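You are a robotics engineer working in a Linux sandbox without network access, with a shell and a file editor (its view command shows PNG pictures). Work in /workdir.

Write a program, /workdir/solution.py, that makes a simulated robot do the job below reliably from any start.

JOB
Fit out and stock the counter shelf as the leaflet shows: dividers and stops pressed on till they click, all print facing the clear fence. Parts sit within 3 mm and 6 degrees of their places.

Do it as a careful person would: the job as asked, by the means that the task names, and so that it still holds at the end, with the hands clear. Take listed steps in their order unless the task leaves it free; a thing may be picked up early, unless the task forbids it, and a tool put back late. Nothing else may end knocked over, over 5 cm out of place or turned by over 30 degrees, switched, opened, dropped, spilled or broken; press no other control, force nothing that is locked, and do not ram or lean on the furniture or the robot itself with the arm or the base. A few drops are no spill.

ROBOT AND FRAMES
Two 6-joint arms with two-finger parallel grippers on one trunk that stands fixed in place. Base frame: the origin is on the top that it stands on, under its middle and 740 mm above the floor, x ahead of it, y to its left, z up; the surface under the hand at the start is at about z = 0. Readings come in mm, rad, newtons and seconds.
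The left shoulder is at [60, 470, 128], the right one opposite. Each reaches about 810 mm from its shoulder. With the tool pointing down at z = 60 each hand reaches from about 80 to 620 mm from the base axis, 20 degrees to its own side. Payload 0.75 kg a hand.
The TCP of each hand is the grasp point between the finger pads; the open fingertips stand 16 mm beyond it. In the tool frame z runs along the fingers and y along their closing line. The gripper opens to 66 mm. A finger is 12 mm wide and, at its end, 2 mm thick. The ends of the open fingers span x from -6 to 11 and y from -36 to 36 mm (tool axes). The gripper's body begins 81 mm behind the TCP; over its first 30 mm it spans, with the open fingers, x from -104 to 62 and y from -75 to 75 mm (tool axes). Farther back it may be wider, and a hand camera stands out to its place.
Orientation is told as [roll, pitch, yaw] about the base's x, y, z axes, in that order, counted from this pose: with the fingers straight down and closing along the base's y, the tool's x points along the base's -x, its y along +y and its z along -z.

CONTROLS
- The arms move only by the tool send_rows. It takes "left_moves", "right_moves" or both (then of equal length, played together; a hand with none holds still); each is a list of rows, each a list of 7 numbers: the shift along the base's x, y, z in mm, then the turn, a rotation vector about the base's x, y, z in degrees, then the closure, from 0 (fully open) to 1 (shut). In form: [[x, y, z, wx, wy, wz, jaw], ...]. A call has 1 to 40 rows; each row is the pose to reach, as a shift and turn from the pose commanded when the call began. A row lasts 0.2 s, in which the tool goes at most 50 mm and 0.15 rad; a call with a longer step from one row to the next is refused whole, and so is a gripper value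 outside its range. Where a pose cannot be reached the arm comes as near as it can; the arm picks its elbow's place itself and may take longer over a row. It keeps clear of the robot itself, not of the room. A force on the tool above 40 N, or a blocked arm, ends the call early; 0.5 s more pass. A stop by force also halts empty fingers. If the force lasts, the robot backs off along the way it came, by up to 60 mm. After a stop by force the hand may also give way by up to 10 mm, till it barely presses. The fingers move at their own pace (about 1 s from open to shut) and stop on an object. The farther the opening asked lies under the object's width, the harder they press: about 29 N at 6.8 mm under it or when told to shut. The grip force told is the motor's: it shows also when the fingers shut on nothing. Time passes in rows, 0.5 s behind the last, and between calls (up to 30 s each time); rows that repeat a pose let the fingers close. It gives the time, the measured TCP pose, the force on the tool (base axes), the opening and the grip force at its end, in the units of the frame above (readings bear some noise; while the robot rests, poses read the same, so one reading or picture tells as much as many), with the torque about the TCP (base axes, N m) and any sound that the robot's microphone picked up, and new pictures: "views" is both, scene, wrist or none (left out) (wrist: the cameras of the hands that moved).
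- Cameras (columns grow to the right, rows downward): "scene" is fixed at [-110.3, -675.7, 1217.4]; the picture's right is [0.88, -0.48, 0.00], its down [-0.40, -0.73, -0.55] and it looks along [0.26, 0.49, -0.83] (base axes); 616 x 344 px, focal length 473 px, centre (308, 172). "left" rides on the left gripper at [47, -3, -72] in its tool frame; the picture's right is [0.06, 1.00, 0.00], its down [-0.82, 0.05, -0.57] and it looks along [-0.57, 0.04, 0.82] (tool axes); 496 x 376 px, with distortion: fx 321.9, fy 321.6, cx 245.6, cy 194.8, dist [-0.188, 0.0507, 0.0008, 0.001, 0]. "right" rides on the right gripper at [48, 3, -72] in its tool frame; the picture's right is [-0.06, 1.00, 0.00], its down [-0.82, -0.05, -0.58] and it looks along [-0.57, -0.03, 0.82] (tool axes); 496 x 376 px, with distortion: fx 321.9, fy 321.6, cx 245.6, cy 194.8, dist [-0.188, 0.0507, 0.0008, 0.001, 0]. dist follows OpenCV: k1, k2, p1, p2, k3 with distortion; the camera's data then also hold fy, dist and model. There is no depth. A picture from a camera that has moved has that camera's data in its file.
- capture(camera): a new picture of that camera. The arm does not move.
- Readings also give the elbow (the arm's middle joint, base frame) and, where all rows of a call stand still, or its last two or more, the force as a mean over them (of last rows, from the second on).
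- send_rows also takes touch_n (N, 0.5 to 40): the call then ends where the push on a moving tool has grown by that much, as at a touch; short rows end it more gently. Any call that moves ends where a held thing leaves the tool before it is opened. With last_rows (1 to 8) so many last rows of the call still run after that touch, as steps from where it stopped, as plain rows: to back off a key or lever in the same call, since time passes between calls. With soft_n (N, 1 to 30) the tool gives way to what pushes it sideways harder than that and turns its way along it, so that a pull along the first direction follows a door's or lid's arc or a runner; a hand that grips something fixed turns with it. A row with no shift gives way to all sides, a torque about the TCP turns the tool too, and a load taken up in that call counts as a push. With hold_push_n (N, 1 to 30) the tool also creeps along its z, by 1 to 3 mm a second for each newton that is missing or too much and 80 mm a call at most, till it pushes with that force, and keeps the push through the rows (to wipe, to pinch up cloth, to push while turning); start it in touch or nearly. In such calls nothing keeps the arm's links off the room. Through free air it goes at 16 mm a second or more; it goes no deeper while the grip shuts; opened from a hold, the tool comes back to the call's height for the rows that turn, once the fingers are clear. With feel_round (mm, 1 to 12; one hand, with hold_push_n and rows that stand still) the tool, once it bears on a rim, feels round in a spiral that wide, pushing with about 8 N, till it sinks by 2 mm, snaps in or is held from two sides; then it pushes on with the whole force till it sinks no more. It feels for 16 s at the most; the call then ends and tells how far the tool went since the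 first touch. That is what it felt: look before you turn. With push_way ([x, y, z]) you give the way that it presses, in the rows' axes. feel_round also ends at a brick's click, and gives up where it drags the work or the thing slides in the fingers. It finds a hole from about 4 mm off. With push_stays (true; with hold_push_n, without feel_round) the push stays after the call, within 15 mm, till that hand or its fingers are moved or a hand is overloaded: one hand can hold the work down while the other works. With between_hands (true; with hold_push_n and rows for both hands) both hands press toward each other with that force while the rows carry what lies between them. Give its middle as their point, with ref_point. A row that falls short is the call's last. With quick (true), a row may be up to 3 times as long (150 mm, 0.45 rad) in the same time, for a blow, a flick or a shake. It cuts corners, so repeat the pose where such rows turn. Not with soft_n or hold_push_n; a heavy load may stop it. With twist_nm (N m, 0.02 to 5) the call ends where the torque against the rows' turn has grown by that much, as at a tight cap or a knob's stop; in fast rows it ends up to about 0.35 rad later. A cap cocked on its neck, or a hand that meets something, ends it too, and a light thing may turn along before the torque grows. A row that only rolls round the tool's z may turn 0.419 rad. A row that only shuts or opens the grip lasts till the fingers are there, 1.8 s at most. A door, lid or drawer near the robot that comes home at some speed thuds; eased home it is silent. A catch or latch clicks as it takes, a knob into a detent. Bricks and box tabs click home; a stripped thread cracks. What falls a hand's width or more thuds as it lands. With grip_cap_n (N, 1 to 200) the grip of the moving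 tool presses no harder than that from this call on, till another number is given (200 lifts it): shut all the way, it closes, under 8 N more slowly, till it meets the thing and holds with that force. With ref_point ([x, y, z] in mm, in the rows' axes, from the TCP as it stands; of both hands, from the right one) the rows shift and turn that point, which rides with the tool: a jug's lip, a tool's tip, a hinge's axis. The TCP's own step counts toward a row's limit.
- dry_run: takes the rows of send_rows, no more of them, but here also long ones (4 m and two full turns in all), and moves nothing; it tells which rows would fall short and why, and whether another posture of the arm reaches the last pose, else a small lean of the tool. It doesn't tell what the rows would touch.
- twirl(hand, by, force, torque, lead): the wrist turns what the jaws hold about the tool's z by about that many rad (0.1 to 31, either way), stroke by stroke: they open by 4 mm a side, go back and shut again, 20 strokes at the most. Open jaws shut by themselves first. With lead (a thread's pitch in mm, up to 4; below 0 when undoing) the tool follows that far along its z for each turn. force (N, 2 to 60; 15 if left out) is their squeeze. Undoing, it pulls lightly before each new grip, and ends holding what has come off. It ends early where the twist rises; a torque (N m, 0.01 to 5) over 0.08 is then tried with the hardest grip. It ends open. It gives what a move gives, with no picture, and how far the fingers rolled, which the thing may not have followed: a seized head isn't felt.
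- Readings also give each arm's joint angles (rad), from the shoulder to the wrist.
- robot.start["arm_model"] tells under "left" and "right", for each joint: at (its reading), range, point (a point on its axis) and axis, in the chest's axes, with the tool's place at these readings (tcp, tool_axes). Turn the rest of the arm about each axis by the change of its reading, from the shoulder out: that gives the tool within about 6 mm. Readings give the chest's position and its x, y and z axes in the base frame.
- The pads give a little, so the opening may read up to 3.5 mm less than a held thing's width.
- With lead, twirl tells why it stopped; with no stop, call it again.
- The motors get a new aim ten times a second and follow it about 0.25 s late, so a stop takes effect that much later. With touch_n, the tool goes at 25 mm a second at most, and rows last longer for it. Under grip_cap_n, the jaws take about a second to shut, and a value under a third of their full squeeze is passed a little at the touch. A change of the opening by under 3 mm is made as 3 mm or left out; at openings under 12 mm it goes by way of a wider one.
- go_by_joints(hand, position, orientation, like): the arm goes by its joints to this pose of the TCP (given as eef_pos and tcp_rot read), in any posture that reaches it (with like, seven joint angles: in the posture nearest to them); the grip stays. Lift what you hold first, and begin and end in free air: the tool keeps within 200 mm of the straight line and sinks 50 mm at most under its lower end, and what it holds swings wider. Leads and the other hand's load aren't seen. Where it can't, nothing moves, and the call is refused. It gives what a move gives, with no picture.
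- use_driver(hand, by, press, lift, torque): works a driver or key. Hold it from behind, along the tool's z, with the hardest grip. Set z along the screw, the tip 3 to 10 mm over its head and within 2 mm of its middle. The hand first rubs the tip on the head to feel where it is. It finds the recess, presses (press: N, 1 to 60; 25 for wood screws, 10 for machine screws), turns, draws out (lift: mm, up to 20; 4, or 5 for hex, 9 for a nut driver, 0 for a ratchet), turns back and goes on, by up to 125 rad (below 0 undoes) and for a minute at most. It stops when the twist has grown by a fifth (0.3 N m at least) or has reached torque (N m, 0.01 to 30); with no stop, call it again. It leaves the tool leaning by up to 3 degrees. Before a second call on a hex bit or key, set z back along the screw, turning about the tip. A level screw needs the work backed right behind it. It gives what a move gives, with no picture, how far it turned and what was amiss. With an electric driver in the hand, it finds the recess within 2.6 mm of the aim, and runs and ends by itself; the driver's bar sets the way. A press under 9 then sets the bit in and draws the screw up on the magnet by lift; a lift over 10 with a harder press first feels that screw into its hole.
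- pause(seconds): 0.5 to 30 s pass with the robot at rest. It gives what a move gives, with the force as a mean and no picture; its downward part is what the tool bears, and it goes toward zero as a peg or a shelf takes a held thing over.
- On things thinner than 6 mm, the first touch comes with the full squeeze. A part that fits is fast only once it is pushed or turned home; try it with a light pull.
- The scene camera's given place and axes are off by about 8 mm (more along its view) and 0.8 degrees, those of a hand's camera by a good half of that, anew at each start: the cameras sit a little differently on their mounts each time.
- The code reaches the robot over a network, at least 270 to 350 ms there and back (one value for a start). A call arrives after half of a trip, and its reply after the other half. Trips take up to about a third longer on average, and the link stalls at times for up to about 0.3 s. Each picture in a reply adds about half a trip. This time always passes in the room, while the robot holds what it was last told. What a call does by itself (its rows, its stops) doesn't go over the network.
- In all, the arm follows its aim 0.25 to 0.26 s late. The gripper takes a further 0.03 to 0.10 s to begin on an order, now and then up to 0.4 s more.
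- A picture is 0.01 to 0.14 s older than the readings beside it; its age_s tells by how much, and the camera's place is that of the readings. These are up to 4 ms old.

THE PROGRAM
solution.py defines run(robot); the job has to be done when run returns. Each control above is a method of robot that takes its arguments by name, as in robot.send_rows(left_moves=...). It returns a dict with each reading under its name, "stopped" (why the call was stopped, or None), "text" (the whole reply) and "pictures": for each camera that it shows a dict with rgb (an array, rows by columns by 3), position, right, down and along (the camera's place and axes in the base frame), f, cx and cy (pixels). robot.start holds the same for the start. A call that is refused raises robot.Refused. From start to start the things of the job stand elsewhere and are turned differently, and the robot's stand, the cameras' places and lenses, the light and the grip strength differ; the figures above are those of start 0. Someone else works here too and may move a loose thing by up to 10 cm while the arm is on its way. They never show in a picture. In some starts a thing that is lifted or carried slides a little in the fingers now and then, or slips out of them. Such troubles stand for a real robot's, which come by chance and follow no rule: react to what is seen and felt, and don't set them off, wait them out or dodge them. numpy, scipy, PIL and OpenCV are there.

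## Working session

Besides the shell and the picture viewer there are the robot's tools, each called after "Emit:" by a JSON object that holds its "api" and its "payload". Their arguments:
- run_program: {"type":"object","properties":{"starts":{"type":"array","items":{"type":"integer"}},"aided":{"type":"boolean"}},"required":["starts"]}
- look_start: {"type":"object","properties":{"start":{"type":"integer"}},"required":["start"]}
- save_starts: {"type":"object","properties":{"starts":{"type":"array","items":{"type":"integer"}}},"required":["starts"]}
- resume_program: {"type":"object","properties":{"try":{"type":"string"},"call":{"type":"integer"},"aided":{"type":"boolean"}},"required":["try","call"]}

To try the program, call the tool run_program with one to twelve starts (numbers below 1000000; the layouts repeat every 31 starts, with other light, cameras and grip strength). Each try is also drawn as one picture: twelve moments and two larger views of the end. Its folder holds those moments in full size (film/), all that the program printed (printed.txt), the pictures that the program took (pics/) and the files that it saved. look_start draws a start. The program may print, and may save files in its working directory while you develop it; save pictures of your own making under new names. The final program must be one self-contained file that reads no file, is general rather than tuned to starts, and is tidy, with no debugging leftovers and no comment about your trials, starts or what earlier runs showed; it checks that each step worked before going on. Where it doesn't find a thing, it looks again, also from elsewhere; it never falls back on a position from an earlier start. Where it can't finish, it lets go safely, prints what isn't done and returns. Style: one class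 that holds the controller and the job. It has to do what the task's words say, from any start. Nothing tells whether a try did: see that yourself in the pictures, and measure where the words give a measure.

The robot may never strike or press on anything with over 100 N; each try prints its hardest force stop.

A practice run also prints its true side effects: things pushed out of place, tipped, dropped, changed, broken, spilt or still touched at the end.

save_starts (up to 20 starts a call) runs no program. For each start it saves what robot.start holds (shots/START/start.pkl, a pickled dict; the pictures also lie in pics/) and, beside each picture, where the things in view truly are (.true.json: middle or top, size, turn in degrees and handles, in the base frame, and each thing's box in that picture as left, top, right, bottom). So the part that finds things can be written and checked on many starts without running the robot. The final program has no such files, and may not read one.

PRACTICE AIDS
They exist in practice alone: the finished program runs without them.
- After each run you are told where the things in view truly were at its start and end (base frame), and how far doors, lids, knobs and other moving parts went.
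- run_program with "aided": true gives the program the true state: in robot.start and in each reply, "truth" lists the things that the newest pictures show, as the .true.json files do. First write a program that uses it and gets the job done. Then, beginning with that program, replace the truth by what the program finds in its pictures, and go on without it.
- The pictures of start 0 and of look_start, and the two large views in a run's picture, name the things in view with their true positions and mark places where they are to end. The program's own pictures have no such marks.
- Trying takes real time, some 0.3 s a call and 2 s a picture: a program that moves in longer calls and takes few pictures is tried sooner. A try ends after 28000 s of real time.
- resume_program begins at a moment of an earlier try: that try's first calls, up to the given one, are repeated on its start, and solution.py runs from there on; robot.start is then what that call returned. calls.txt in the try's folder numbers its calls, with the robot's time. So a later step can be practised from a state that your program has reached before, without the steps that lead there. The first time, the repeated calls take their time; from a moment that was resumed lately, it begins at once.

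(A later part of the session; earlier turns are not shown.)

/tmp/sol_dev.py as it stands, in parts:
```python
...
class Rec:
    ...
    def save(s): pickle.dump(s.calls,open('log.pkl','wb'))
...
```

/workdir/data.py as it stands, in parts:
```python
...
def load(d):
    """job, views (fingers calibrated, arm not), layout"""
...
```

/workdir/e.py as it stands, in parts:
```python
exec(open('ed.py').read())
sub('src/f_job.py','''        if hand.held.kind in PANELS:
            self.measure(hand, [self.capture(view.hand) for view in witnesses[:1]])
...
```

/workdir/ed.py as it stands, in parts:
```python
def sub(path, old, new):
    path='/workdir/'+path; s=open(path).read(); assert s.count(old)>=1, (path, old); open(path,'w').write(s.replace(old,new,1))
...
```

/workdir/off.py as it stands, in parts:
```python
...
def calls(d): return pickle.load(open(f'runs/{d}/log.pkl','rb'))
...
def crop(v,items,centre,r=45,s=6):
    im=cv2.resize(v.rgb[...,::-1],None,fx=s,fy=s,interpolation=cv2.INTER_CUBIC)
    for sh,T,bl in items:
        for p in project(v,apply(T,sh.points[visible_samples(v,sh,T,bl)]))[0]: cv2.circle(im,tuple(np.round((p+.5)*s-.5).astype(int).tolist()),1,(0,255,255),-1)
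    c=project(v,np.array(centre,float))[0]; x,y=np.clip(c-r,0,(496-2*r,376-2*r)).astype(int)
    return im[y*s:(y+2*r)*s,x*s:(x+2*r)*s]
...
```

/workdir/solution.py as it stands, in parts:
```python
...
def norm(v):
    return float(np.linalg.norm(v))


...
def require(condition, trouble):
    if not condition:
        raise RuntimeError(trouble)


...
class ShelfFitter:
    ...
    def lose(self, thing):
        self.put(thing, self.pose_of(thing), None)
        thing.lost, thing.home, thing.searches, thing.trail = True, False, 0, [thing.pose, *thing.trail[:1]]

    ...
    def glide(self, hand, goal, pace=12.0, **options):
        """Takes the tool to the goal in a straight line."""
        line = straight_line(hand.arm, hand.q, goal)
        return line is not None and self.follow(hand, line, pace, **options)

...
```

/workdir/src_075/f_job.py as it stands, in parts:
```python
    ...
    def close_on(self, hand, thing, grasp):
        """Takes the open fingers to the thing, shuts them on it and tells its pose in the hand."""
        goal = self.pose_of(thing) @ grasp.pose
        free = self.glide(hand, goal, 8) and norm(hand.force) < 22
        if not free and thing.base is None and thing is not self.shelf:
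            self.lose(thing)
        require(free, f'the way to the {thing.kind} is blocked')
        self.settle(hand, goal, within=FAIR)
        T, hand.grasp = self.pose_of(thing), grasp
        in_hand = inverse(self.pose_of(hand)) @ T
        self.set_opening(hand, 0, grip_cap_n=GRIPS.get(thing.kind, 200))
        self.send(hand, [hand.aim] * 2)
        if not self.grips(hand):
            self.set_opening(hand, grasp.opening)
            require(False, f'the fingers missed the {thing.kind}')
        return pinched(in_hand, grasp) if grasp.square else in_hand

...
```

```bash
cd /workdir && python3 - <<'E'
from ed import sub
sub('src/f_job.py',"""        free = self.glide(hand, goal, 8) and norm(hand.force) < 22
        if not free and thing.base is None and thing is not self.shelf:
            self.lose(thing)
        require(free, f'the way to the {thing.kind} is blocked')
""","""        arrived = self.glide(hand, goal, 8)
        touched = self.reply['stopped'] or norm(hand.force) > 22
        if touched and thing.base is None and thing is not self.shelf:
            self.lose(thing)
        require(arrived and not touched, f'the way to the {thing.kind} is blocked')
""")
E
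awk 'length>120' src/*; python3 build.py; grep -n "open(\|import \|truth\|pickle\|print(" solution.py; python3 -m pyflakes solution.py 2>&1 | head; sed -n 1,60p solution.py; cp -r src src_076; cat chk.py
```

```text
2494 lines
5:import itertools
6:from types import SimpleNamespace as Record
8:import cv2
9:import numpy as np
10:from scipy.optimize import least_squares
11:from scipy.linalg import expm, logm
12:from scipy.spatial.transform import Rotation
1832:    def read_print(self, thing):
2033:            self.read_print(things[0])
2474:            print(f'Trouble: {trouble}.')
2490:        print(f'Not done: {", ".join(undone)}.' if undone else 'The shelf is fitted out and stocked.')
python3.13: No module named pyflakes
"""Fits out and stocks the counter shelf as its leaflet shows.

Lengths are in mm, angles in rad unless they are named degrees; a pose is a 4 x 4 matrix.
"""
import itertools
from types import SimpleNamespace as Record

import cv2
import numpy as np
from scipy.optimize import least_squares
from scipy.linalg import expm, logm
from scipy.spatial.transform import Rotation

HANDS = ('left', 'right')
SIDE = {'left': 1.0, 'right': -1.0}


# ---------------------------------------------------------------- poses

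def turn(vector):
    return cv2.Rodrigues(np.asarray(vector, float))[0]


def turn_vector(R):
    return Rotation.from_matrix(R[:3, :3]).as_rotvec()


def pose(R=None, p=(0, 0, 0)):
    T = np.eye(4)
    T[:3, 3] = p
    if R is not None:
        T[:3, :3] = R[:3, :3]
    return T


def shift(x=0.0, y=0.0, z=0.0):
    return pose(None, (x, y, z))


def about(axis, degrees):
    return pose(turn(np.eye(3)['xyz'.index(axis)] * np.radians(degrees)))


def on_table(x, y, degrees):
    return shift(x, y) @ about('z', degrees)


def inverse(T):
    return pose(T[:3, :3].T, -T[:3, :3].T @ T[:3, 3])


def rigid(T):
    return pose(turn(turn_vector(T)), T[:3, 3])


def apply(T, points):
    return np.asarray(points, float) @ T[:3, :3].T + T[:3, 3]


def from_twist(d):
"""stdin lines: start, then x y yaw for shelf, fence, header, green, blue, red"""
import sys,numpy as np
P={'fence':(0,-64.1),'header':(0,66.4),'green':(-78.6,-32.5),'blue':(10,-32.5),'red':(88.7,-32.5)}
for l in sys.stdin:
    v=list(map(float,l.split()))
    if not v: continue
    s,*parts=np.reshape(v[1:],(-1,3)); a=np.radians(s[2]); R=np.array([[np.cos(a),np.sin(a)],[-np.sin(a),np.cos(a)]]); out=[]
    for (k,p),t in zip(P.items(),parts):
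        m=180 if k=='fence' else 360; e=np.linalg.norm(R@(t[:2]-s[:2])-p); y=(t[2]-s[2]+m/2)%m-m/2
        out.append(f'{k} {e:.1f}mm {y:.0f}d'+(' !!!' if e>3 or abs(y)>6 else ''))
    print(int(v[0]),' | '.join(out))
```

Emit:
{"api": "run_program", "payload": {"starts": [239,240,241,242,243,244,245,246,247,248,249,250]}}

```text
start 239: the program ran to its end; ended at 1524 s after 845 calls; force stops 0; side effects: none; picture: runs/076_start239/film.png
truly, at the start (base frame, mm): counter shelf middle [200.0, -92.0, 19.0], turned -93.0 degrees; front fence middle [446.0, -268.0, 25.0], turned -86.0 degrees; header board middle [493.0, -265.0, 76.0], turned -86.0 degrees; dish bar pack middle [352.0, -240.0, 34.0], turned 27.0 degrees; freshener pack middle [216.0, -413.0, 45.0], turned -177.0 degrees; rose soap pack middle [605.0, -302.0, 38.0], turned 127.0 degrees; lane divider middle [299.0, 94.0, 28.0], turned -100.0 degrees; lane divider middle [415.0, 172.0, 28.0], turned -125.0 degrees; lane divider middle [263.0, 147.0, 28.0], turned -87.0 degrees; lane divider middle [247.0, 277.0, 28.0], turned -62.0 degrees; back stop middle [482.0, 249.0, 6.0], turned 65.0 degrees; back stop middle [394.0, -64.0, 6.0], turned -137.0 degrees; back stop middle [492.0, 31.0, 6.0], turned 176.0 degrees; panel holder middle [470.0, -267.0, 13.0], turned -86.0 degrees; figure three tile middle [395.0, 393.0, 35.0], turned -90.0 degrees; figure four tile middle [325.0, 417.0, 35.0], turned -90.0 degrees
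truly, at the end (base frame, mm): counter shelf middle [200.0, -92.0, 19.0], turned -93.0 degrees; front fence middle [136.0, -90.0, 35.0], turned -93.0 degrees; header board middle [266.0, -95.0, 86.0], turned -93.0 degrees; dish bar pack middle [171.0, -11.0, 52.0], turned -93.0 degrees; freshener pack middle [166.0, -100.0, 63.0], turned -93.0 degrees; rose soap pack middle [164.0, -178.0, 56.0], turned -93.0 degrees; lane divider middle [198.0, -136.0, 46.0], turned 87.0 degrees; lane divider middle [206.0, 41.0, 46.0], turned 88.0 degrees; lane divider middle [201.0, -68.0, 46.0], turned -93.0 degrees; lane divider middle [194.0, -225.0, 46.0], turned -92.0 degrees; back stop middle [200.0, -102.0, 39.0], turned 88.0 degrees; back stop middle [204.0, -14.0, 39.0], turned 87.0 degrees; rupee tile middle [325.0, 513.0, 35.0], turned -90.0 degrees; figure five tile middle [325.0, 465.0, 35.0], turned -90.0 degrees; figure seven tile middle [395.0, 537.0, 35.0], turned -90.0 degrees; figure nine tile middle [395.0, 489.0, 35.0], turned -90.0 degrees
The shelf is fitted out and stocked.

start 240: the program ran to its end; ended at 1349 s after 711 calls; force stops 0; side effects: none; picture: runs/076_start240/film.png
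truly, at the start (base frame, mm): counter shelf middle [229.0, 72.0, 19.0], turned -89.0 degrees; front fence middle [387.0, -144.0, 25.0], turned -90.0 degrees; header board middle [435.0, -143.0, 76.0], turned -90.0 degrees; dish bar pack middle [262.0, -145.0, 34.0], turned -48.0 degrees; freshener pack middle [47.0, -201.0, 45.0], turned -157.0 degrees; rose soap pack middle [250.0, -297.0, 38.0], turned 142.0 degrees; lane divider middle [188.0, 263.0, 28.0], turned -92.0 degrees; lane divider middle [334.0, 266.0, 28.0], turned -108.0 degrees; lane divider middle [311.0, 335.0, 28.0], turned -70.0 degrees; lane divider middle [245.0, 430.0, 28.0], turned -83.0 degrees; back stop middle [428.0, 42.0, 6.0], turned -11.0 degrees; back stop middle [363.0, 157.0, 6.0], turned 89.0 degrees; back stop middle [435.0, 254.0, 6.0], turned -120.0 degrees; figure three tile middle [345.0, 543.0, 35.0], turned -90.0 degrees; figure four tile middle [275.0, 567.0, 35.0], turned -90.0 degrees; figure one tile middle [345.0, 591.0, 35.0], turned -90.0 degrees
truly, at the end (base frame, mm): counter shelf middle [229.0, 72.0, 19.0], turned -89.0 degrees; front fence middle [165.0, 71.0, 35.0], turned -89.0 degrees; header board middle [295.0, 72.0, 86.0], turned -89.0 degrees; dish bar pack middle [197.0, 150.0, 52.0], turned -88.0 degrees; freshener pack middle [197.0, 62.0, 63.0], turned -89.0 degrees; rose soap pack middle [199.0, -17.0, 56.0], turned -90.0 degrees; lane divider middle [231.0, -61.0, 46.0], turned 90.0 degrees; lane divider middle [227.0, 205.0, 46.0], turned 91.0 degrees; lane divider middle [229.0, 96.0, 46.0], turned -89.0 degrees; lane divider middle [230.0, 28.0, 46.0], turned -89.0 degrees; back stop middle [230.0, 62.0, 39.0], turned -89.0 degrees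; back stop middle [229.0, 151.0, 39.0], turned -90.0 degrees; back stop middle [231.0, -17.0, 39.0], turned -89.0 degrees; figure three tile middle [345.0, 543.0, 35.0], turned -90.0 degrees; figure one tile middle [345.0, 591.0, 35.0], turned -90.0 degrees; figure four tile middle [275.0, 567.0, 35.0], turned -90.0 degrees
Trouble: the right hand has not got through.
The shelf is fitted out and stocked.

start 241: the program ran to its end; ended at 1440 s after 751 calls; force stops 0; side effects: none; picture: runs/076_start241/film.png
truly, at the start (base frame, mm): counter shelf middle [260.0, -50.0, 19.0], turned -90.0 degrees; front fence middle [407.0, -269.0, 25.0], turned -81.0 degrees; header board middle [454.0, -261.0, 76.0], turned -81.0 degrees; dish bar pack middle [21.0, -132.0, 34.0], turned -118.0 degrees; freshener pack middle [331.0, -354.0, 45.0], turned 87.0 degrees; rose soap pack middle [257.0, -442.0, 38.0], turned -3.0 degrees; lane divider middle [151.0, 143.0, 28.0], turned -106.0 degrees; lane divider middle [208.0, 203.0, 28.0], turned -92.0 degrees; lane divider middle [309.0, 247.0, 28.0], turned -91.0 degrees; lane divider middle [299.0, 168.0, 28.0], turned -95.0 degrees; back stop middle [445.0, -46.0, 6.0], turned 136.0 degrees; back stop middle [414.0, 257.0, 6.0], turned -1.0 degrees; back stop middle [399.0, 85.0, 6.0], turned 17.0 degrees; figure three tile middle [345.0, 443.0, 35.0], turned -90.0 degrees; panel holder middle [431.0, -265.0, 13.0], turned -81.0 degrees; figure holder middle [310.0, 515.0, 8.0], turned -90.0 degrees
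truly, at the end (base frame, mm): counter shelf middle [260.0, -50.0, 19.0], turned -90.0 degrees; front fence middle [196.0, -50.0, 35.0], turned -90.0 degrees; header board middle [326.0, -50.0, 86.0], turned -90.0 degrees; dish bar pack middle [227.0, 28.0, 52.0], turned -90.0 degrees; freshener pack middle [228.0, -59.0, 63.0], turned -90.0 degrees; rose soap pack middle [228.0, -140.0, 56.0], turned -90.0 degrees; lane divider middle [260.0, -26.0, 46.0], turned 90.0 degrees; lane divider middle [260.0, 83.0, 46.0], turned 90.0 degrees; lane divider middle [260.0, -183.0, 46.0], turned 90.0 degrees; lane divider middle [260.0, -94.0, 46.0], turned 90.0 degrees; back stop middle [261.0, 29.0, 39.0], turned -90.0 degrees; figure holder middle [310.0, 515.0, 8.0], turned -90.0 degrees; panel holder middle [430.0, -265.0, 13.0], turned -81.0 degrees
The shelf is fitted out and stocked.

start 242: the program ran to its end; ended at 1825 s after 995 calls; force stops 0; side effects: none; picture: runs/076_start242/film.png
truly, at the start (base frame, mm): counter shelf middle [310.0, -100.0, 19.0], turned -90.0 degrees; front fence middle [475.0, -332.0, 25.0], turned -92.0 degrees; header board middle [523.0, -334.0, 76.0], turned -92.0 degrees; dish bar pack middle [115.0, -185.0, 34.0], turned 62.0 degrees; freshener pack middle [167.0, -320.0, 45.0], turned 151.0 degrees; rose soap pack middle [336.0, -375.0, 38.0], turned 39.0 degrees; lane divider middle [386.0, 79.0, 28.0], turned -93.0 degrees; lane divider middle [183.0, 158.0, 28.0], turned -90.0 degrees; lane divider middle [350.0, 140.0, 28.0], turned -82.0 degrees; lane divider middle [224.0, 224.0, 28.0], turned -83.0 degrees; back stop middle [164.0, 286.0, 6.0], turned -92.0 degrees; back stop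 middle [142.0, -86.0, 6.0], turned -81.0 degrees; back stop middle [333.0, 315.0, 6.0], turned 13.0 degrees; figure three tile middle [395.0, 393.0, 35.0], turned -90.0 degrees; figure four tile middle [325.0, 417.0, 35.0], turned -90.0 degrees; counter shelf leaflet middle [634.0, 45.0, 133.0], turned -89.0 degrees
truly, at the end (base frame, mm): counter shelf middle [310.0, -100.0, 19.0], turned -90.0 degrees; front fence middle [246.0, -100.0, 35.0], turned -90.0 degrees; header board middle [376.0, -100.0, 86.0], turned -90.0 degrees; dish bar pack middle [277.0, -22.0, 52.0], turned -90.0 degrees; freshener pack middle [278.0, -109.0, 63.0], turned -90.0 degrees; rose soap pack middle [278.0, -188.0, 56.0], turned -91.0 degrees; lane divider middle [310.0, -144.0, 46.0], turned 90.0 degrees; lane divider middle [310.0, -76.0, 46.0], turned 90.0 degrees; lane divider middle [310.0, -233.0, 46.0], turned -90.0 degrees; lane divider middle [310.0, 33.0, 46.0], turned -90.0 degrees; back stop middle [311.0, -21.0, 39.0], turned -89.0 degrees; rupee tile middle [325.0, 513.0, 35.0], turned -90.0 degrees; figure five tile middle [325.0, 465.0, 35.0], turned -90.0 degrees; figure nine tile middle [395.0, 489.0, 35.0], turned -90.0 degrees; figure holder middle [360.0, 465.0, 8.0], turned -90.0 degrees; panel holder middle [498.0, -333.0, 13.0], turned -92.0 degrees
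Trouble: the right hand has not got through.
Trouble: the right hand has not got through.
Trouble: the right hand has not got through.
Trouble: the red does not sit right.
The shelf is fitted out and stocked.

start 243: the program ran to its end; ended at 1522 s after 895 calls; force stops 1, the hardest at 42 N; side effects: none; picture: runs/076_start243/film.png
truly, at the start (base frame, mm): counter shelf middle [213.0, -37.0, 19.0], turned -69.0 degrees; front fence middle [417.0, -248.0, 25.0], turned -94.0 degrees; header board middle [465.0, -251.0, 76.0], turned -94.0 degrees; dish bar pack middle [285.0, -290.0, 34.0], turned -120.0 degrees; freshener pack middle [213.0, -451.0, 45.0], turned -105.0 degrees; rose soap pack middle [137.0, -267.0, 38.0], turned 174.0 degrees; lane divider middle [218.0, 159.0, 28.0], turned -82.0 degrees; lane divider middle [364.0, 202.0, 28.0], turned -56.0 degrees; lane divider middle [212.0, 211.0, 28.0], turned -89.0 degrees; lane divider middle [363.0, 310.0, 28.0], turned -89.0 degrees; back stop middle [431.0, -56.0, 6.0], turned -74.0 degrees; back stop middle [255.0, 358.0, 6.0], turned -59.0 degrees; back stop middle [412.0, 52.0, 6.0], turned 58.0 degrees; panel holder middle [441.0, -249.0, 13.0], turned -94.0 degrees; counter shelf leaflet middle [603.0, 70.0, 133.0], turned -90.0 degrees; figure three tile middle [345.0, 443.0, 35.0], turned -90.0 degrees
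truly, at the end (base frame, mm): counter shelf middle [213.0, -37.0, 19.0], turned -69.0 degrees; front fence middle [154.0, -61.0, 35.0], turned 111.0 degrees; header board middle [275.0, -13.0, 86.0], turned -68.0 degrees; dish bar pack middle [154.0, 24.0, 52.0], turned -68.0 degrees; freshener pack middle [186.0, -58.0, 63.0], turned -69.0 degrees; rose soap pack middle [215.0, -131.0, 56.0], turned -69.0 degrees; lane divider middle [204.0, -14.0, 46.0], turned -69.0 degrees; lane divider middle [165.0, 87.0, 46.0], turned -68.0 degrees; lane divider middle [261.0, -161.0, 46.0], turned -69.0 degrees; lane divider middle [229.0, -78.0, 46.0], turned -68.0 degrees; back stop middle [185.0, 36.0, 39.0], turned -68.0 degrees; back stop middle [217.0, -46.0, 39.0], turned -69.0 degrees; figure nine tile middle [345.0, 539.0, 35.0], turned -90.0 degrees; figure one tile middle [345.0, 491.0, 35.0], turned -90.0 degrees; figure five tile middle [275.0, 515.0, 35.0], turned -90.0 degrees; rupee tile middle [275.0, 563.0, 35.0], turned -90.0 degrees
Trouble: the fingers missed the fence.
Trouble: the red is not where it was.
The shelf is fitted out and stocked.

start 244: the program ran to its end; ended at 1703 s after 966 calls; force stops 0; side effects: none; picture: runs/076_start244/film.png
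truly, at the start (base frame, mm): counter shelf middle [310.0, -100.0, 19.0], turned -90.0 degrees; front fence middle [457.0, -249.0, 25.0], turned -89.0 degrees; header board middle [505.0, -248.0, 76.0], turned -89.0 degrees; dish bar pack middle [278.0, -311.0, 34.0], turned -172.0 degrees; freshener pack middle [151.0, -249.0, 45.0], turned -161.0 degrees; rose soap pack middle [215.0, -398.0, 38.0], turned 116.0 degrees; lane divider middle [222.0, 91.0, 28.0], turned -87.0 degrees; lane divider middle [391.0, 98.0, 28.0], turned -101.0 degrees; lane divider middle [312.0, 164.0, 28.0], turned -67.0 degrees; lane divider middle [177.0, 245.0, 28.0], turned -82.0 degrees; back stop middle [435.0, 40.0, 6.0], turned 81.0 degrees; back stop middle [155.0, -4.0, 6.0], turned 11.0 degrees; back stop middle [415.0, 206.0, 6.0], turned 26.0 degrees; figure three tile middle [395.0, 393.0, 35.0], turned -90.0 degrees; figure four tile middle [325.0, 417.0, 35.0], turned -90.0 degrees; panel holder middle [481.0, -248.0, 13.0], turned -89.0 degrees
truly, at the end (base frame, mm): counter shelf middle [310.0, -100.0, 19.0], turned -90.0 degrees; front fence middle [246.0, -100.0, 35.0], turned -90.0 degrees; header board middle [376.0, -99.0, 86.0], turned -90.0 degrees; dish bar pack middle [277.0, -22.0, 52.0], turned -90.0 degrees; freshener pack middle [277.0, -109.0, 63.0], turned -90.0 degrees; rose soap pack middle [278.0, -189.0, 56.0], turned -90.0 degrees; lane divider middle [310.0, -76.0, 46.0], turned 90.0 degrees; lane divider middle [310.0, -144.0, 46.0], turned 90.0 degrees; lane divider middle [310.0, -233.0, 46.0], turned -90.0 degrees; lane divider middle [310.0, 33.0, 46.0], turned -90.0 degrees; back stop middle [311.0, -21.0, 39.0], turned -90.0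 degrees; rupee tile middle [325.0, 513.0, 35.0], turned -90.0 degrees; figure five tile middle [325.0, 465.0, 35.0], turned -90.0 degrees; figure seven tile middle [395.0, 537.0, 35.0], turned -90.0 degrees; figure nine tile middle [395.0, 489.0, 35.0], turned -90.0 degrees; figure four tile middle [325.0, 417.0, 35.0], turned -90.0 degrees
Trouble: the right hand has not got through.
Trouble: the divider was not lifted.
Trouble: the red is not where it was.
Trouble: the red does not sit right.
The shelf is fitted out and stocked.

start 245: the program ran to its end; ended at 1531 s after 819 calls; force stops 0; side effects: none; picture: runs/076_start245/film.png
truly, at the start (base frame, mm): counter shelf middle [236.0, -50.0, 19.0], turned -12.0 degrees; front fence middle [454.0, -246.0, 25.0], turned -88.0 degrees; header board middle [502.0, -244.0, 76.0], turned -88.0 degrees; dish bar pack middle [294.0, -414.0, 34.0], turned -110.0 degrees; freshener pack middle [462.0, 31.0, 45.0], turned -51.0 degrees; rose soap pack middle [320.0, -263.0, 38.0], turned 36.0 degrees; lane divider middle [252.0, 106.0, 28.0], turned -65.0 degrees; lane divider middle [283.0, 199.0, 28.0], turned -80.0 degrees; lane divider middle [420.0, 242.0, 28.0], turned -82.0 degrees; lane divider middle [201.0, 301.0, 28.0], turned -76.0 degrees; back stop middle [453.0, 182.0, 6.0], turned 153.0 degrees; back stop middle [396.0, 312.0, 6.0], turned 102.0 degrees; back stop middle [309.0, 326.0, 6.0], turned -99.0 degrees; figure three tile middle [395.0, 443.0, 35.0], turned -90.0 degrees; counter shelf leaflet middle [653.0, 86.0, 133.0], turned -95.0 degrees; figure four tile middle [325.0, 467.0, 35.0], turned -90.0 degrees
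truly, at the end (base frame, mm): counter shelf middle [258.0, -106.0, 19.0], turned -12.0 degrees; front fence middle [245.0, -169.0, 35.0], turned 168.0 degrees; header board middle [271.0, -41.0, 86.0], turned -12.0 degrees; dish bar pack middle [174.0, -122.0, 52.0], turned -12.0 degrees; freshener pack middle [261.0, -140.0, 63.0], turned -12.0 degrees; rose soap pack middle [337.0, -156.0, 56.0], turned -12.0 degrees; lane divider middle [388.0, -133.0, 46.0], turned -12.0 degrees; lane divider middle [128.0, -78.0, 46.0], turned -12.0 degrees; back stop middle [345.0, -123.0, 39.0], turned -12.0 degrees; back stop middle [181.0, -89.0, 39.0], turned -12.0 degrees; figure five tile middle [325.0, 515.0, 35.0], turned -90.0 degrees; rupee tile middle [325.0, 563.0, 35.0], turned -90.0 degrees; figure four tile middle [325.0, 467.0, 35.0], turned -90.0 degrees; figure nine tile middle [395.0, 539.0, 35.0], turned -90.0 degrees; figure one tile middle [395.0, 491.0, 35.0], turned -90.0 degrees; figure seven tile middle [395.0, 587.0, 35.0], turned -90.0 degrees
Trouble: the shelf is not where it was.
The shelf is fitted out and stocked.

start 246: the program ran to its end; ended at 1499 s after 873 calls; force stops 0; side effects: none; picture: runs/076_start246/film.png
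truly, at the start (base frame, mm): counter shelf middle [255.0, 9.0, 19.0], turned 75.0 degrees; front fence middle [402.0, -154.0, 25.0], turned -90.0 degrees; header board middle [450.0, -154.0, 76.0], turned -90.0 degrees; dish bar pack middle [1.0, -147.0, 34.0], turned 22.0 degrees; freshener pack middle [298.0, -330.0, 45.0], turned -107.0 degrees; rose soap pack middle [254.0, -230.0, 38.0], turned 71.0 degrees; lane divider middle [266.0, 255.0, 28.0], turned -90.0 degrees; lane divider middle [133.0, 281.0, 28.0], turned -84.0 degrees; lane divider middle [279.0, 334.0, 28.0], turned -104.0 degrees; lane divider middle [308.0, 404.0, 28.0], turned -87.0 degrees; back stop middle [176.0, 227.0, 6.0], turned -169.0 degrees; back stop middle [215.0, 398.0, 6.0], turned 81.0 degrees; back stop middle [478.0, 386.0, 6.0], turned -136.0 degrees; figure three tile middle [345.0, 543.0, 35.0], turned -90.0 degrees; figure four tile middle [275.0, 567.0, 35.0], turned -90.0 degrees; figure one tile middle [345.0, 591.0, 35.0], turned -90.0 degrees
truly, at the end (base frame, mm): counter shelf middle [255.0, 9.0, 19.0], turned 75.0 degrees; front fence middle [316.0, -8.0, 35.0], turned -105.0 degrees; header board middle [192.0, 26.0, 86.0], turned 75.0 degrees; dish bar pack middle [266.0, -75.0, 52.0], turned 76.0 degrees; freshener pack middle [289.0, 10.0, 63.0], turned 75.0 degrees; rose soap pack middle [311.0, 85.0, 56.0], turned 75.0 degrees; lane divider middle [220.0, -119.0, 46.0], turned -105.0 degrees; lane divider middle [249.0, -14.0, 46.0], turned 75.0 degrees; lane divider middle [290.0, 137.0, 46.0], turned -105.0 degrees; lane divider middle [267.0, 52.0, 46.0], turned 75.0 degrees; back stop middle [233.0, -67.0, 39.0], turned 76.0 degrees; back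 stop middle [257.0, 19.0, 39.0], turned 74.0 degrees; back stop middle [278.0, 95.0, 39.0], turned 75.0 degrees; figure three tile middle [345.0, 543.0, 35.0], turned -90.0 degrees; figure four tile middle [275.0, 567.0, 35.0], turned -90.0 degrees; figure one tile middle [345.0, 591.0, 35.0], turned -90.0 degrees
Trouble: the red does not sit right.
The shelf is fitted out and stocked.

start 247: the program ran to its end; ended at 1555 s after 1003 calls; force stops 0; side effects: none; picture: runs/076_start247/film.png
truly, at the start (base frame, mm): counter shelf middle [225.0, 56.0, 19.0], turned -142.0 degrees; front fence middle [459.0, -162.0, 25.0], turned -94.0 degrees; header board middle [507.0, -165.0, 76.0], turned -94.0 degrees; dish bar pack middle [387.0, -253.0, 34.0], turned -74.0 degrees; freshener pack middle [243.0, -255.0, 45.0], turned -29.0 degrees; rose soap pack middle [176.0, -356.0, 38.0], turned -148.0 degrees; lane divider middle [341.0, 239.0, 28.0], turned -87.0 degrees; lane divider middle [306.0, 287.0, 28.0], turned -102.0 degrees; lane divider middle [341.0, 335.0, 28.0], turned -93.0 degrees; lane divider middle [289.0, 421.0, 28.0], turned -122.0 degrees; back stop middle [133.0, 328.0, 6.0], turned 73.0 degrees; back stop middle [492.0, 156.0, 6.0], turned -32.0 degrees; back stop middle [183.0, 255.0, 6.0], turned -104.0 degrees; panel holder middle [483.0, -163.0, 13.0], turned -94.0 degrees; figure three tile middle [395.0, 543.0, 35.0], turned -90.0 degrees; figure four tile middle [325.0, 567.0, 35.0], turned -90.0 degrees
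truly, at the end (base frame, mm): counter shelf middle [225.0, 56.0, 19.0], turned -142.0 degrees; front fence middle [186.0, 107.0, 35.0], turned -142.0 degrees; header board middle [266.0, 4.0, 86.0], turned -142.0 degrees; dish bar pack middle [267.0, 131.0, 52.0], turned -142.0 degrees; freshener pack middle [197.0, 75.0, 63.0], turned -142.0 degrees; rose soap pack middle [135.0, 27.0, 56.0], turned -142.0 degrees; lane divider middle [120.0, -26.0, 46.0], turned 38.0 degrees; lane divider middle [330.0, 137.0, 46.0], turned 37.0 degrees; lane divider middle [190.0, 29.0, 46.0], turned 38.0 degrees; lane divider middle [244.0, 71.0, 46.0], turned -142.0 degrees; back stop middle [288.0, 104.0, 39.0], turned -142.0 degrees; back stop middle [155.0, 1.0, 39.0], turned -143.0 degrees; figure four tile middle [325.0, 567.0, 35.0], turned -90.0 degrees; figure three tile middle [395.0, 543.0, 35.0], turned -90.0 degrees; figure five tile middle [325.0, 615.0, 35.0], turned -90.0 degrees; figure one tile middle [395.0, 591.0, 35.0], turned -90.0 degrees
Trouble: the right hand has not got through.
The shelf is fitted out and stocked.

start 248: the program ran to its end; ended at 1419 s after 794 calls; force stops 0; side effects: none; picture: runs/076_start248/film.png
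truly, at the start (base frame, mm): counter shelf middle [260.0, -50.0, 19.0], turned -90.0 degrees; front fence middle [407.0, -239.0, 25.0], turned -90.0 degrees; header board middle [455.0, -239.0, 76.0], turned -90.0 degrees; dish bar pack middle [191.0, -293.0, 34.0], turned -169.0 degrees; freshener pack middle [212.0, -371.0, 45.0], turned 14.0 degrees; rose soap pack middle [554.0, -263.0, 38.0], turned 72.0 degrees; lane divider middle [239.0, 160.0, 28.0], turned -88.0 degrees; lane divider middle [186.0, 199.0, 28.0], turned -84.0 degrees; lane divider middle [222.0, 258.0, 28.0], turned -93.0 degrees; lane divider middle [193.0, 328.0, 28.0], turned -96.0 degrees; back stop middle [117.0, 92.0, 6.0], turned -137.0 degrees; back stop middle [328.0, 119.0, 7.0], turned 0.0 degrees; back stop middle [387.0, 283.0, 6.0], turned -18.0 degrees; figure three tile middle [345.0, 443.0, 35.0], turned -90.0 degrees; figure four tile middle [275.0, 467.0, 35.0], turned -90.0 degrees; figure one tile middle [345.0, 491.0, 35.0], turned -90.0 degrees
truly, at the end (base frame, mm): counter shelf middle [260.0, -50.0, 19.0], turned -90.0 degrees; front fence middle [196.0, -51.0, 35.0], turned -90.0 degrees; header board middle [326.0, -50.0, 86.0], turned -90.0 degrees; dish bar pack middle [228.0, 30.0, 52.0], turned -90.0 degrees; freshener pack middle [228.0, -59.0, 63.0], turned -90.0 degrees; rose soap pack middle [227.0, -138.0, 56.0], turned -90.0 degrees; lane divider middle [260.0, -94.0, 46.0], turned -90.0 degrees; lane divider middle [260.0, 83.0, 46.0], turned -90.0 degrees; lane divider middle [260.0, -183.0, 46.0], turned 90.0 degrees; lane divider middle [260.0, -26.0, 46.0], turned 90.0 degrees; figure nine tile middle [345.0, 539.0, 35.0], turned -90.0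 degrees; figure one tile middle [345.0, 491.0, 35.0], turned -90.0 degrees; figure five tile middle [275.0, 515.0, 35.0], turned -90.0 degrees; rupee tile middle [275.0, 563.0, 35.0], turned -90.0 degrees; figure four tile middle [275.0, 467.0, 35.0], turned -90.0 degrees; figure seven tile middle [345.0, 587.0, 35.0], turned -90.0 degrees
The shelf is fitted out and stocked.

start 249: the program ran to its end; ended at 1580 s after 956 calls; force stops 0; side effects: none; picture: runs/076_start249/film.png
truly, at the start (base frame, mm): counter shelf middle [289.0, -5.0, 19.0], turned 87.0 degrees; front fence middle [460.0, -142.0, 25.0], turned -89.0 degrees; header board middle [508.0, -142.0, 76.0], turned -89.0 degrees; dish bar pack middle [43.0, -153.0, 34.0], turned 173.0 degrees; freshener pack middle [310.0, -240.0, 45.0], turned -66.0 degrees; rose soap pack middle [153.0, -308.0, 38.0], turned 97.0 degrees; lane divider middle [362.0, 202.0, 28.0], turned -106.0 degrees; lane divider middle [284.0, 254.0, 28.0], turned -93.0 degrees; lane divider middle [295.0, 305.0, 28.0], turned -94.0 degrees; lane divider middle [289.0, 360.0, 28.0], turned -104.0 degrees; back stop middle [112.0, 105.0, 6.0], turned -43.0 degrees; back stop middle [490.0, 306.0, 6.0], turned -57.0 degrees; back stop middle [195.0, 440.0, 6.0], turned -44.0 degrees; figure four tile middle [325.0, 517.0, 35.0], turned -90.0 degrees; figure three tile middle [395.0, 493.0, 35.0], turned -90.0 degrees; figure one tile middle [395.0, 541.0, 35.0], turned -90.0 degrees
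truly, at the end (base frame, mm): counter shelf middle [289.0, -5.0, 19.0], turned 87.0 degrees; front fence middle [353.0, -9.0, 35.0], turned -93.0 degrees; header board middle [223.0, -1.0, 86.0], turned 87.0 degrees; dish bar pack middle [318.0, -84.0, 52.0], turned 87.0 degrees; freshener pack middle [322.0, 3.0, 63.0], turned 87.0 degrees; rose soap pack middle [325.0, 83.0, 56.0], turned 87.0 degrees; lane divider middle [296.0, 128.0, 46.0], turned -93.0 degrees; lane divider middle [282.0, -138.0, 46.0], turned -93.0 degrees; lane divider middle [291.0, 39.0, 46.0], turned -93.0 degrees; lane divider middle [288.0, -29.0, 46.0], turned -93.0 degrees; back stop middle [284.0, -84.0, 39.0], turned 88.0 degrees; figure four tile middle [325.0, 517.0, 35.0], turned -90.0 degrees; figure five tile middle [325.0, 565.0, 35.0], turned -90.0 degrees; figure three tile middle [395.0, 493.0, 35.0], turned -90.0 degrees; figure one tile middle [395.0, 541.0, 35.0], turned -90.0 degrees; figure nine tile middle [395.0, 589.0, 35.0], turned -90.0 degrees
Trouble: the right hand has not got through.
Trouble: the header was not lifted.
The shelf is fitted out and stocked.

start 250: the program ran to its end; ended at 1686 s after 1001 calls; force stops 0; side effects: none; picture: runs/076_start250/film.png
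truly, at the start (base frame, mm): counter shelf middle [141.0, -244.0, 19.0], turned 126.0 degrees; front fence middle [410.0, -440.0, 25.0], turned -90.0 degrees; header board middle [458.0, -440.0, 76.0], turned -90.0 degrees; dish bar pack middle [564.0, -466.0, 34.0], turned 36.0 degrees; freshener pack middle [289.0, -472.0, 45.0], turned 51.0 degrees; rose soap pack middle [195.0, -598.0, 38.0], turned 4.0 degrees; lane divider middle [193.0, -33.0, 28.0], turned -89.0 degrees; lane divider middle [249.0, 5.0, 28.0], turned -97.0 degrees; lane divider middle [286.0, 47.0, 28.0], turned -96.0 degrees; lane divider middle [269.0, 123.0, 28.0], turned -107.0 degrees; back stop middle [334.0, -54.0, 6.0], turned -159.0 degrees; back stop middle [410.0, -229.0, 6.0], turned 75.0 degrees; back stop middle [426.0, -133.0, 6.0], turned 108.0 degrees; figure seven tile middle [345.0, 387.0, 35.0], turned -90.0 degrees; figure nine tile middle [345.0, 339.0, 35.0], turned -90.0 degrees; top bar middle [435.0, 355.0, 13.0], turned -90.0 degrees
truly, at the end (base frame, mm): counter shelf middle [141.0, -244.0, 19.0], turned 126.0 degrees; front fence middle [194.0, -207.0, 35.0], turned -54.0 degrees; header board middle [85.0, -284.0, 86.0], turned 126.0 degrees; dish bar pack middle [213.0, -288.0, 52.0], turned 125.0 degrees; freshener pack middle [162.0, -217.0, 63.0], turned 125.0 degrees; rose soap pack middle [115.0, -153.0, 56.0], turned 125.0 degrees; lane divider middle [115.0, -208.0, 46.0], turned 126.0 degrees; lane divider middle [64.0, -136.0, 46.0], turned -54.0 degrees; lane divider middle [219.0, -352.0, 46.0], turned 125.0 degrees; lane divider middle [155.0, -264.0, 46.0], turned -54.0 degrees; rupee tile middle [275.0, 363.0, 35.0], turned -90.0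 degrees; panel holder middle [434.0, -440.0, 13.0], turned -90.0 degrees; figure nine tile middle [345.0, 339.0, 35.0], turned -90.0 degrees; offer sign leaflet middle [604.0, 510.0, 133.0], turned -90.0 degrees; figure five tile middle [275.0, 315.0, 35.0], turned -90.0 degrees; figure one tile middle [345.0, 291.0, 35.0], turned -90.0 degrees
Trouble: the header does not go home.
The shelf is fitted out and stocked.
```

```bash
cd /workdir && cp solution.py final_076.py && python3 chk.py <<'E'
239 200 -92 -93 136 -90 -93 266 -95 -93 171 -11 -93 166 -100 -93 164 -178 -93
240 229 72 -89 165 71 -89 295 72 -89 197 150 -88 197 62 -89 199 -17 -90
241 260 -50 -90 196 -50 -90 326 -50 -90 227 28 -90 228 -59 -90 228 -140 -90
242 310 -100 -90 246 -100 -90 376 -100 -90 277 -22 -90 278 -109 -90 278 -188 -91
243 213 -37 -69 154 -61 111 275 -13 -68 154 24 -68 186 -58 -69 215 -131 -69
244 310 -100 -90 246 -100 -90 376 -99 -90 277 -22 -90 277 -109 -90 278 -189 -90
245 258 -106 -12 245 -169 168 271 -41 -12 174 -122 -12 261 -140 -12 337 -156 -12
246 255 9 75 316 -8 -105 192 26 75 266 -75 76 289 10 75 311 85 75
247 225 56 -142 186 107 -142 266 4 -142 267 131 -142 197 75 -142 135 27 -142
248 260 -50 -90 196 -51 -90 326 -50 -90 228 30 -90 228 -59 -90 227 -138 -90
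249 289 -5 87 353 -9 -93 223 -1 87 318 -84 87 322 3 87 325 83 87
250 141 -244 126 194 -207 -54 85 -284 126 213 -288 125 162 -217 125 115 -153 125
E
ls runs/076_start245 runs/076_start245/film; head -5 runs/076_start245/calls.txt | cut -c1-250; grep -n -i "stop" runs/076_start243/calls.txt | cut -c1-300 | head
```

```text
239 fence 1.4mm 0d | header 0.6mm 0d | green 1.0mm 0d | blue 1.1mm 0d | red 1.4mm 0d
240 fence 0.1mm 0d | header 1.2mm 0d | green 1.9mm 1d | blue 0.7mm 0d | red 1.0mm -1d
241 fence 0.1mm 0d | header 0.4mm 0d | green 0.8mm 0d | blue 1.1mm 0d | red 1.4mm 0d
242 fence 0.1mm 0d | header 0.4mm 0d | green 0.8mm 0d | blue 1.1mm 0d | red 0.9mm -1d
243 fence 1.3mm 0d | header 0.2mm 1d | green 0.9mm 1d | blue 0.2mm 0d | red 0.7mm 0d
244 fence 0.1mm 0d | header 1.1mm 0d | green 0.8mm 0d | blue 1.1mm 0d | red 0.6mm 0d
245 fence 0.4mm 0d | header 0.8mm 0d | green 0.7mm 0d | blue 0.1mm 0d | red 1.0mm 0d
246 fence 1.0mm 0d | header 1.2mm 0d | green 0.3mm 1d | blue 0.2mm 0d | red 2.1mm 0d
247 fence 0.7mm 0d | header 0.3mm 0d | green 1.0mm 0d | blue 0.5mm 0d | red 0.1mm 0d
248 fence 1.0mm 0d | header 0.4mm 0d | green 1.5mm 0d | blue 1.1mm 0d | red 0.9mm 0d
249 fence 0.6mm 0d | header 0.6mm 0d | green 1.4mm 0d | blue 0.3mm 0d | red 1.6mm 0d
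250 fence 1.3mm 0d | header 2.5mm 0d | green 0.7mm -1d | blue 0.6mm -1d | red 0.2mm -1d
runs/076_start245:
calls.txt
film
film.png
pics
printed.txt
solution.py

runs/076_start245/film:
00_0s.png
01_42s.png
02_100s.png
03_151s.png
04_230s.png
05_375s.png
06_525s.png
07_804s.png
08_945s.png
09_1107s.png
10_1369s.png
11_1531s.png
1 3.0 s send_rows
2 6.8 s send_rows
3 8.7 s send_rows
4 9.1 s capture
5 11.9 s send_rows
```

View /workdir/runs/076_start245/film.png

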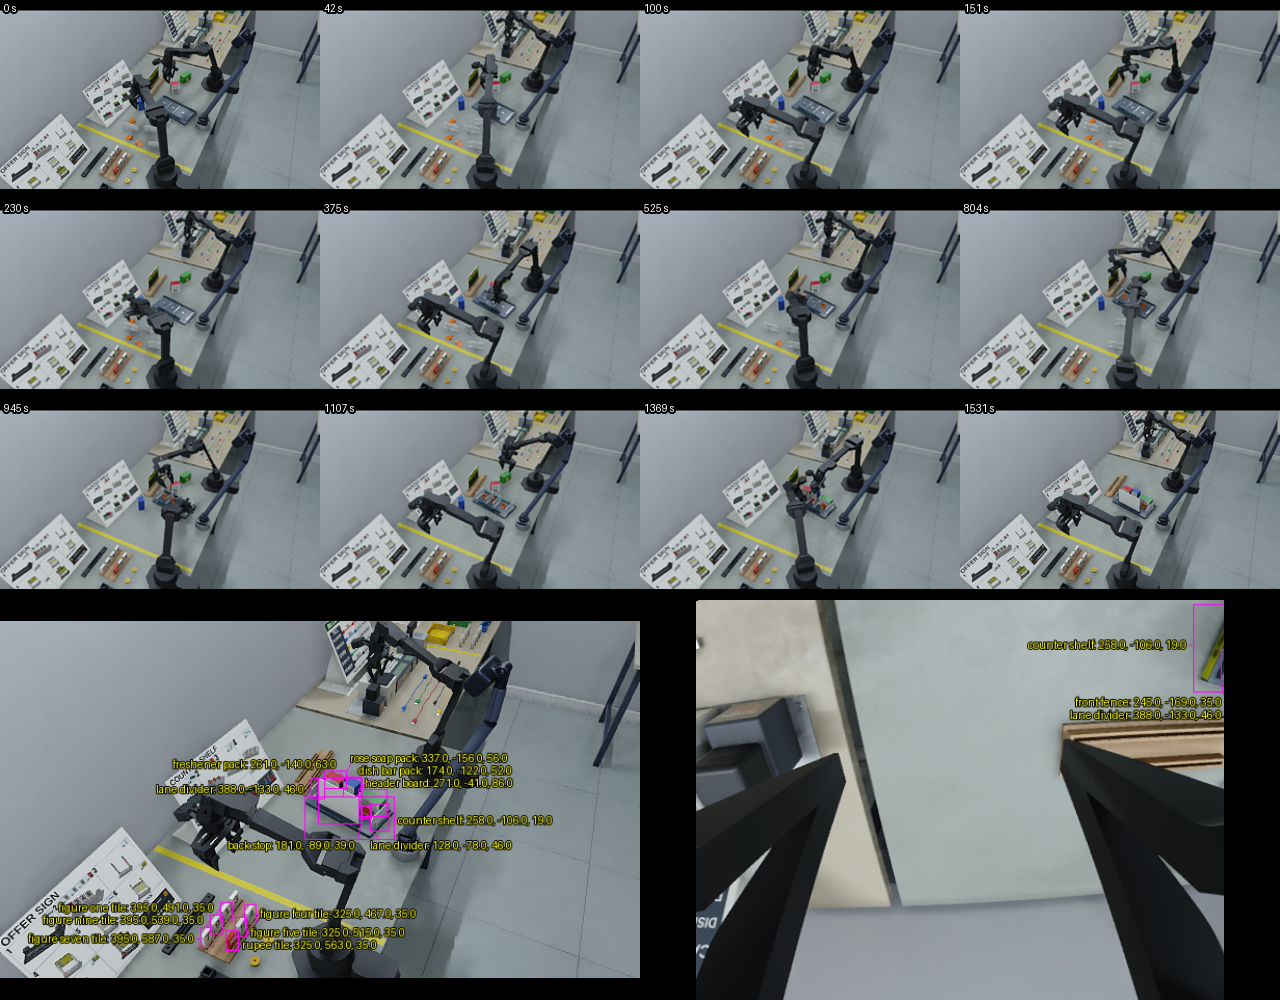

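```bash
cd /workdir && python3 - <<'E'
from PIL import Image
ims=[Image.open(f'runs/076_start245/film/{n}.png') for n in ('02_100s','03_151s','04_230s')]
w,h=ims[0].size; print(w,h)
M=Image.new('RGB',(3*500,500))
for i,im in enumerate(ims): M.paste(im.crop((int(.35*w),int(.15*h),int(.75*w),int(.85*h))).resize((500,500),Image.LANCZOS),(500*i,0))
M.save('m.png')
E
sed -n 55,135p runs/076_start245/calls.txt | awk '{printf "%s:%s:%s  ",$1,$2,substr($4,1,4)}'; echo; ls runs/076_start245/pics | head -60 | tr '\n' ' '
```

```text
640 400
55:112.2:capt  56:116.3:send  57:116.8:capt  58:119.5:send  59:119.9:capt  60:123.0:send  61:131.2:send  62:131.6:capt  63:134.2:send  64:134.6:capt  65:137.2:send  66:137.5:capt  67:142.1:send  68:145.4:send  69:145.8:capt  70:148.3:send  71:148.7:capt  72:151.2:send  73:151.5:capt  74:154.7:send  75:155.1:capt  76:160.3:send  77:160.7:capt  78:166.0:send  79:166.5:capt  80:170.8:send  81:188.2:send  82:188.6:capt  83:195.9:send  84:201.7:send  85:202.3:capt  86:209.7:send  87:210.1:capt  88:218.4:send  89:218.9:capt  90:221.6:send  91:222.0:capt  92:230.0:send  93:230.4:capt  94:233.5:send  95:233.9:capt  96:240.9:send  97:241.2:capt  98:247.5:send  99:251.4:send  100:251.8:capt  101:257.6:send  102:262.0:send  103:262.4:capt  104:269.0:send  105:273.5:send  106:273.9:capt  107:281.2:send  108:285.8:send  109:291.0:send  110:291.4:capt  111:293.0:send  112:294.9:send  113:301.4:send  114:303.4:send  115:303.8:capt  116:308.9:send  117:313.4:send  118:313.8:capt  119:318.5:send  120:323.2:send  121:323.6:capt  122:334.7:send  123:338.6:send  124:339.0:capt  125:344.1:send  126:347.0:send  127:347.4:capt  128:349.3:send  129:349.7:capt  130:352.2:send  131:353.9:send  132:355.2:send  133:356.5:send  134:357.9:send  135:359.2:send  
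000_left.json 000_left.png 000_right.json 000_right.png 000_scene.json 000_scene.png 005_left.json 005_left.png 008_left.json 008_left.png 010_left.json 010_left.png 013_left.json 013_left.png 015_left.json 015_left.png 018_left.json 018_left.png 021_left.json 021_left.png 023_left.json 023_left.png 026_left.json 026_left.png 028_left.json 028_left.png 031_left.json 031_left.png 033_left.json 033_left.png 036_left.json 036_left.png 038_left.json 038_left.png 042_right.json 042_right.png 045_right.json 045_right.png 047_right.json 047_right.png 050_right.json 050_right.png 052_right.json 052_right.png 055_right.json 055_right.png 058_right.json 058_right.png 060_right.json 060_right.png 063_right.json 063_right.png 065_right.json 065_right.png 068_right.json 068_right.png 070_right.json 070_right.png 073_right.json 073_right.png 
```

View /workdir/m.png

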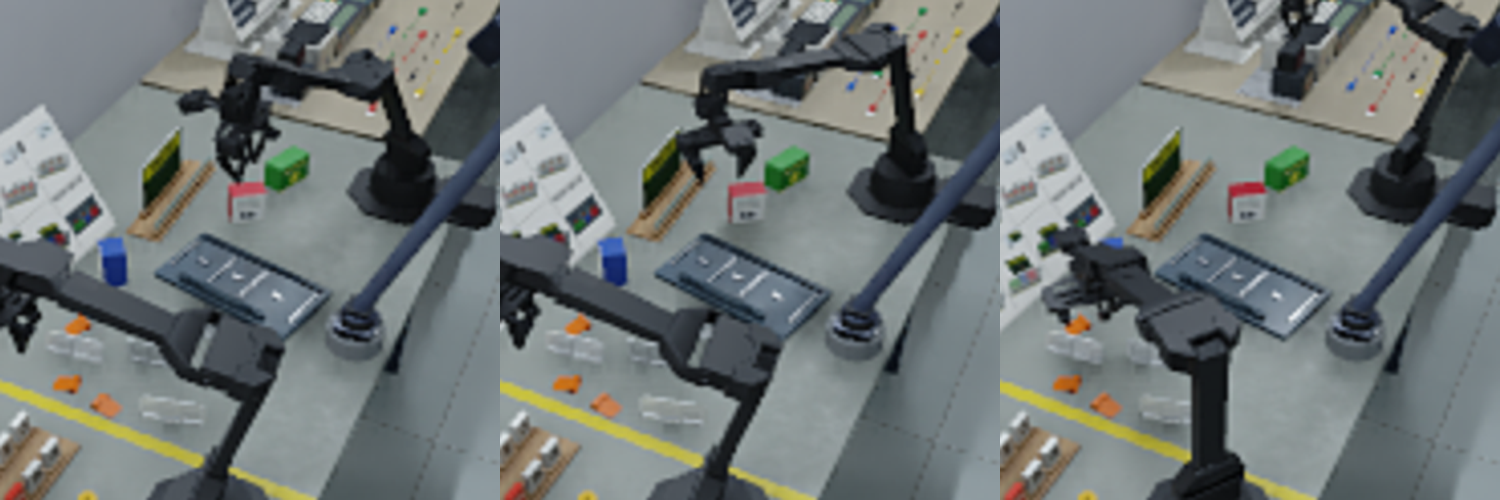

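```bash
cd /workdir && python3 - <<'E'
from PIL import Image
import json,glob,numpy as np
ims=[Image.open(f'runs/076_start245/film/{n}.png') for n in ('05_375s','06_525s','07_804s')]
w,h=ims[0].size
M=Image.new('RGB',(3*500,500))
for i,im in enumerate(ims): M.paste(im.crop((int(.35*w),int(.15*h),int(.75*w),int(.85*h))).resize((500,500),Image.LANCZOS),(500*i,0))
M.save('m.png')
T={int(l.split()[0]):float(l.split()[1]) for l in open('runs/076_start245/calls.txt')}
for f in sorted(glob.glob('runs/076_start245/pics/*.json')):
    n=int(f.split('/')[-1][:3])
    if 120<n<215:
        d=json.load(open(f)); print(f.split('/')[-1][:-5],T.get(n-1),np.round(d['position']),end=' | ')
E
```

```text
121_left 323.2 [229. 450. 193.] | 123_left 334.7 [427. 169. 171.] | 127_right 347.0 [ 259. -605.  153.] | 131_left 352.2 [488. 231. 158.] | 134_right 356.5 [ 351. -450.  154.] | 139_left 363.2 [212. -86. 138.] | 145_left 371.3 [218.  26. 232.] | 148_right 375.4 [ 271. -199.  269.] | 152_left 382.5 [367. 191. 314.] | 156_right 384.4 [ 184. -290.  142.] | 159_right 386.0 [ 177. -139.  146.] | 161_right 387.0 [ 179. -138.  138.] | 183_right 396.8 [ 218. -143.  148.] | 
```

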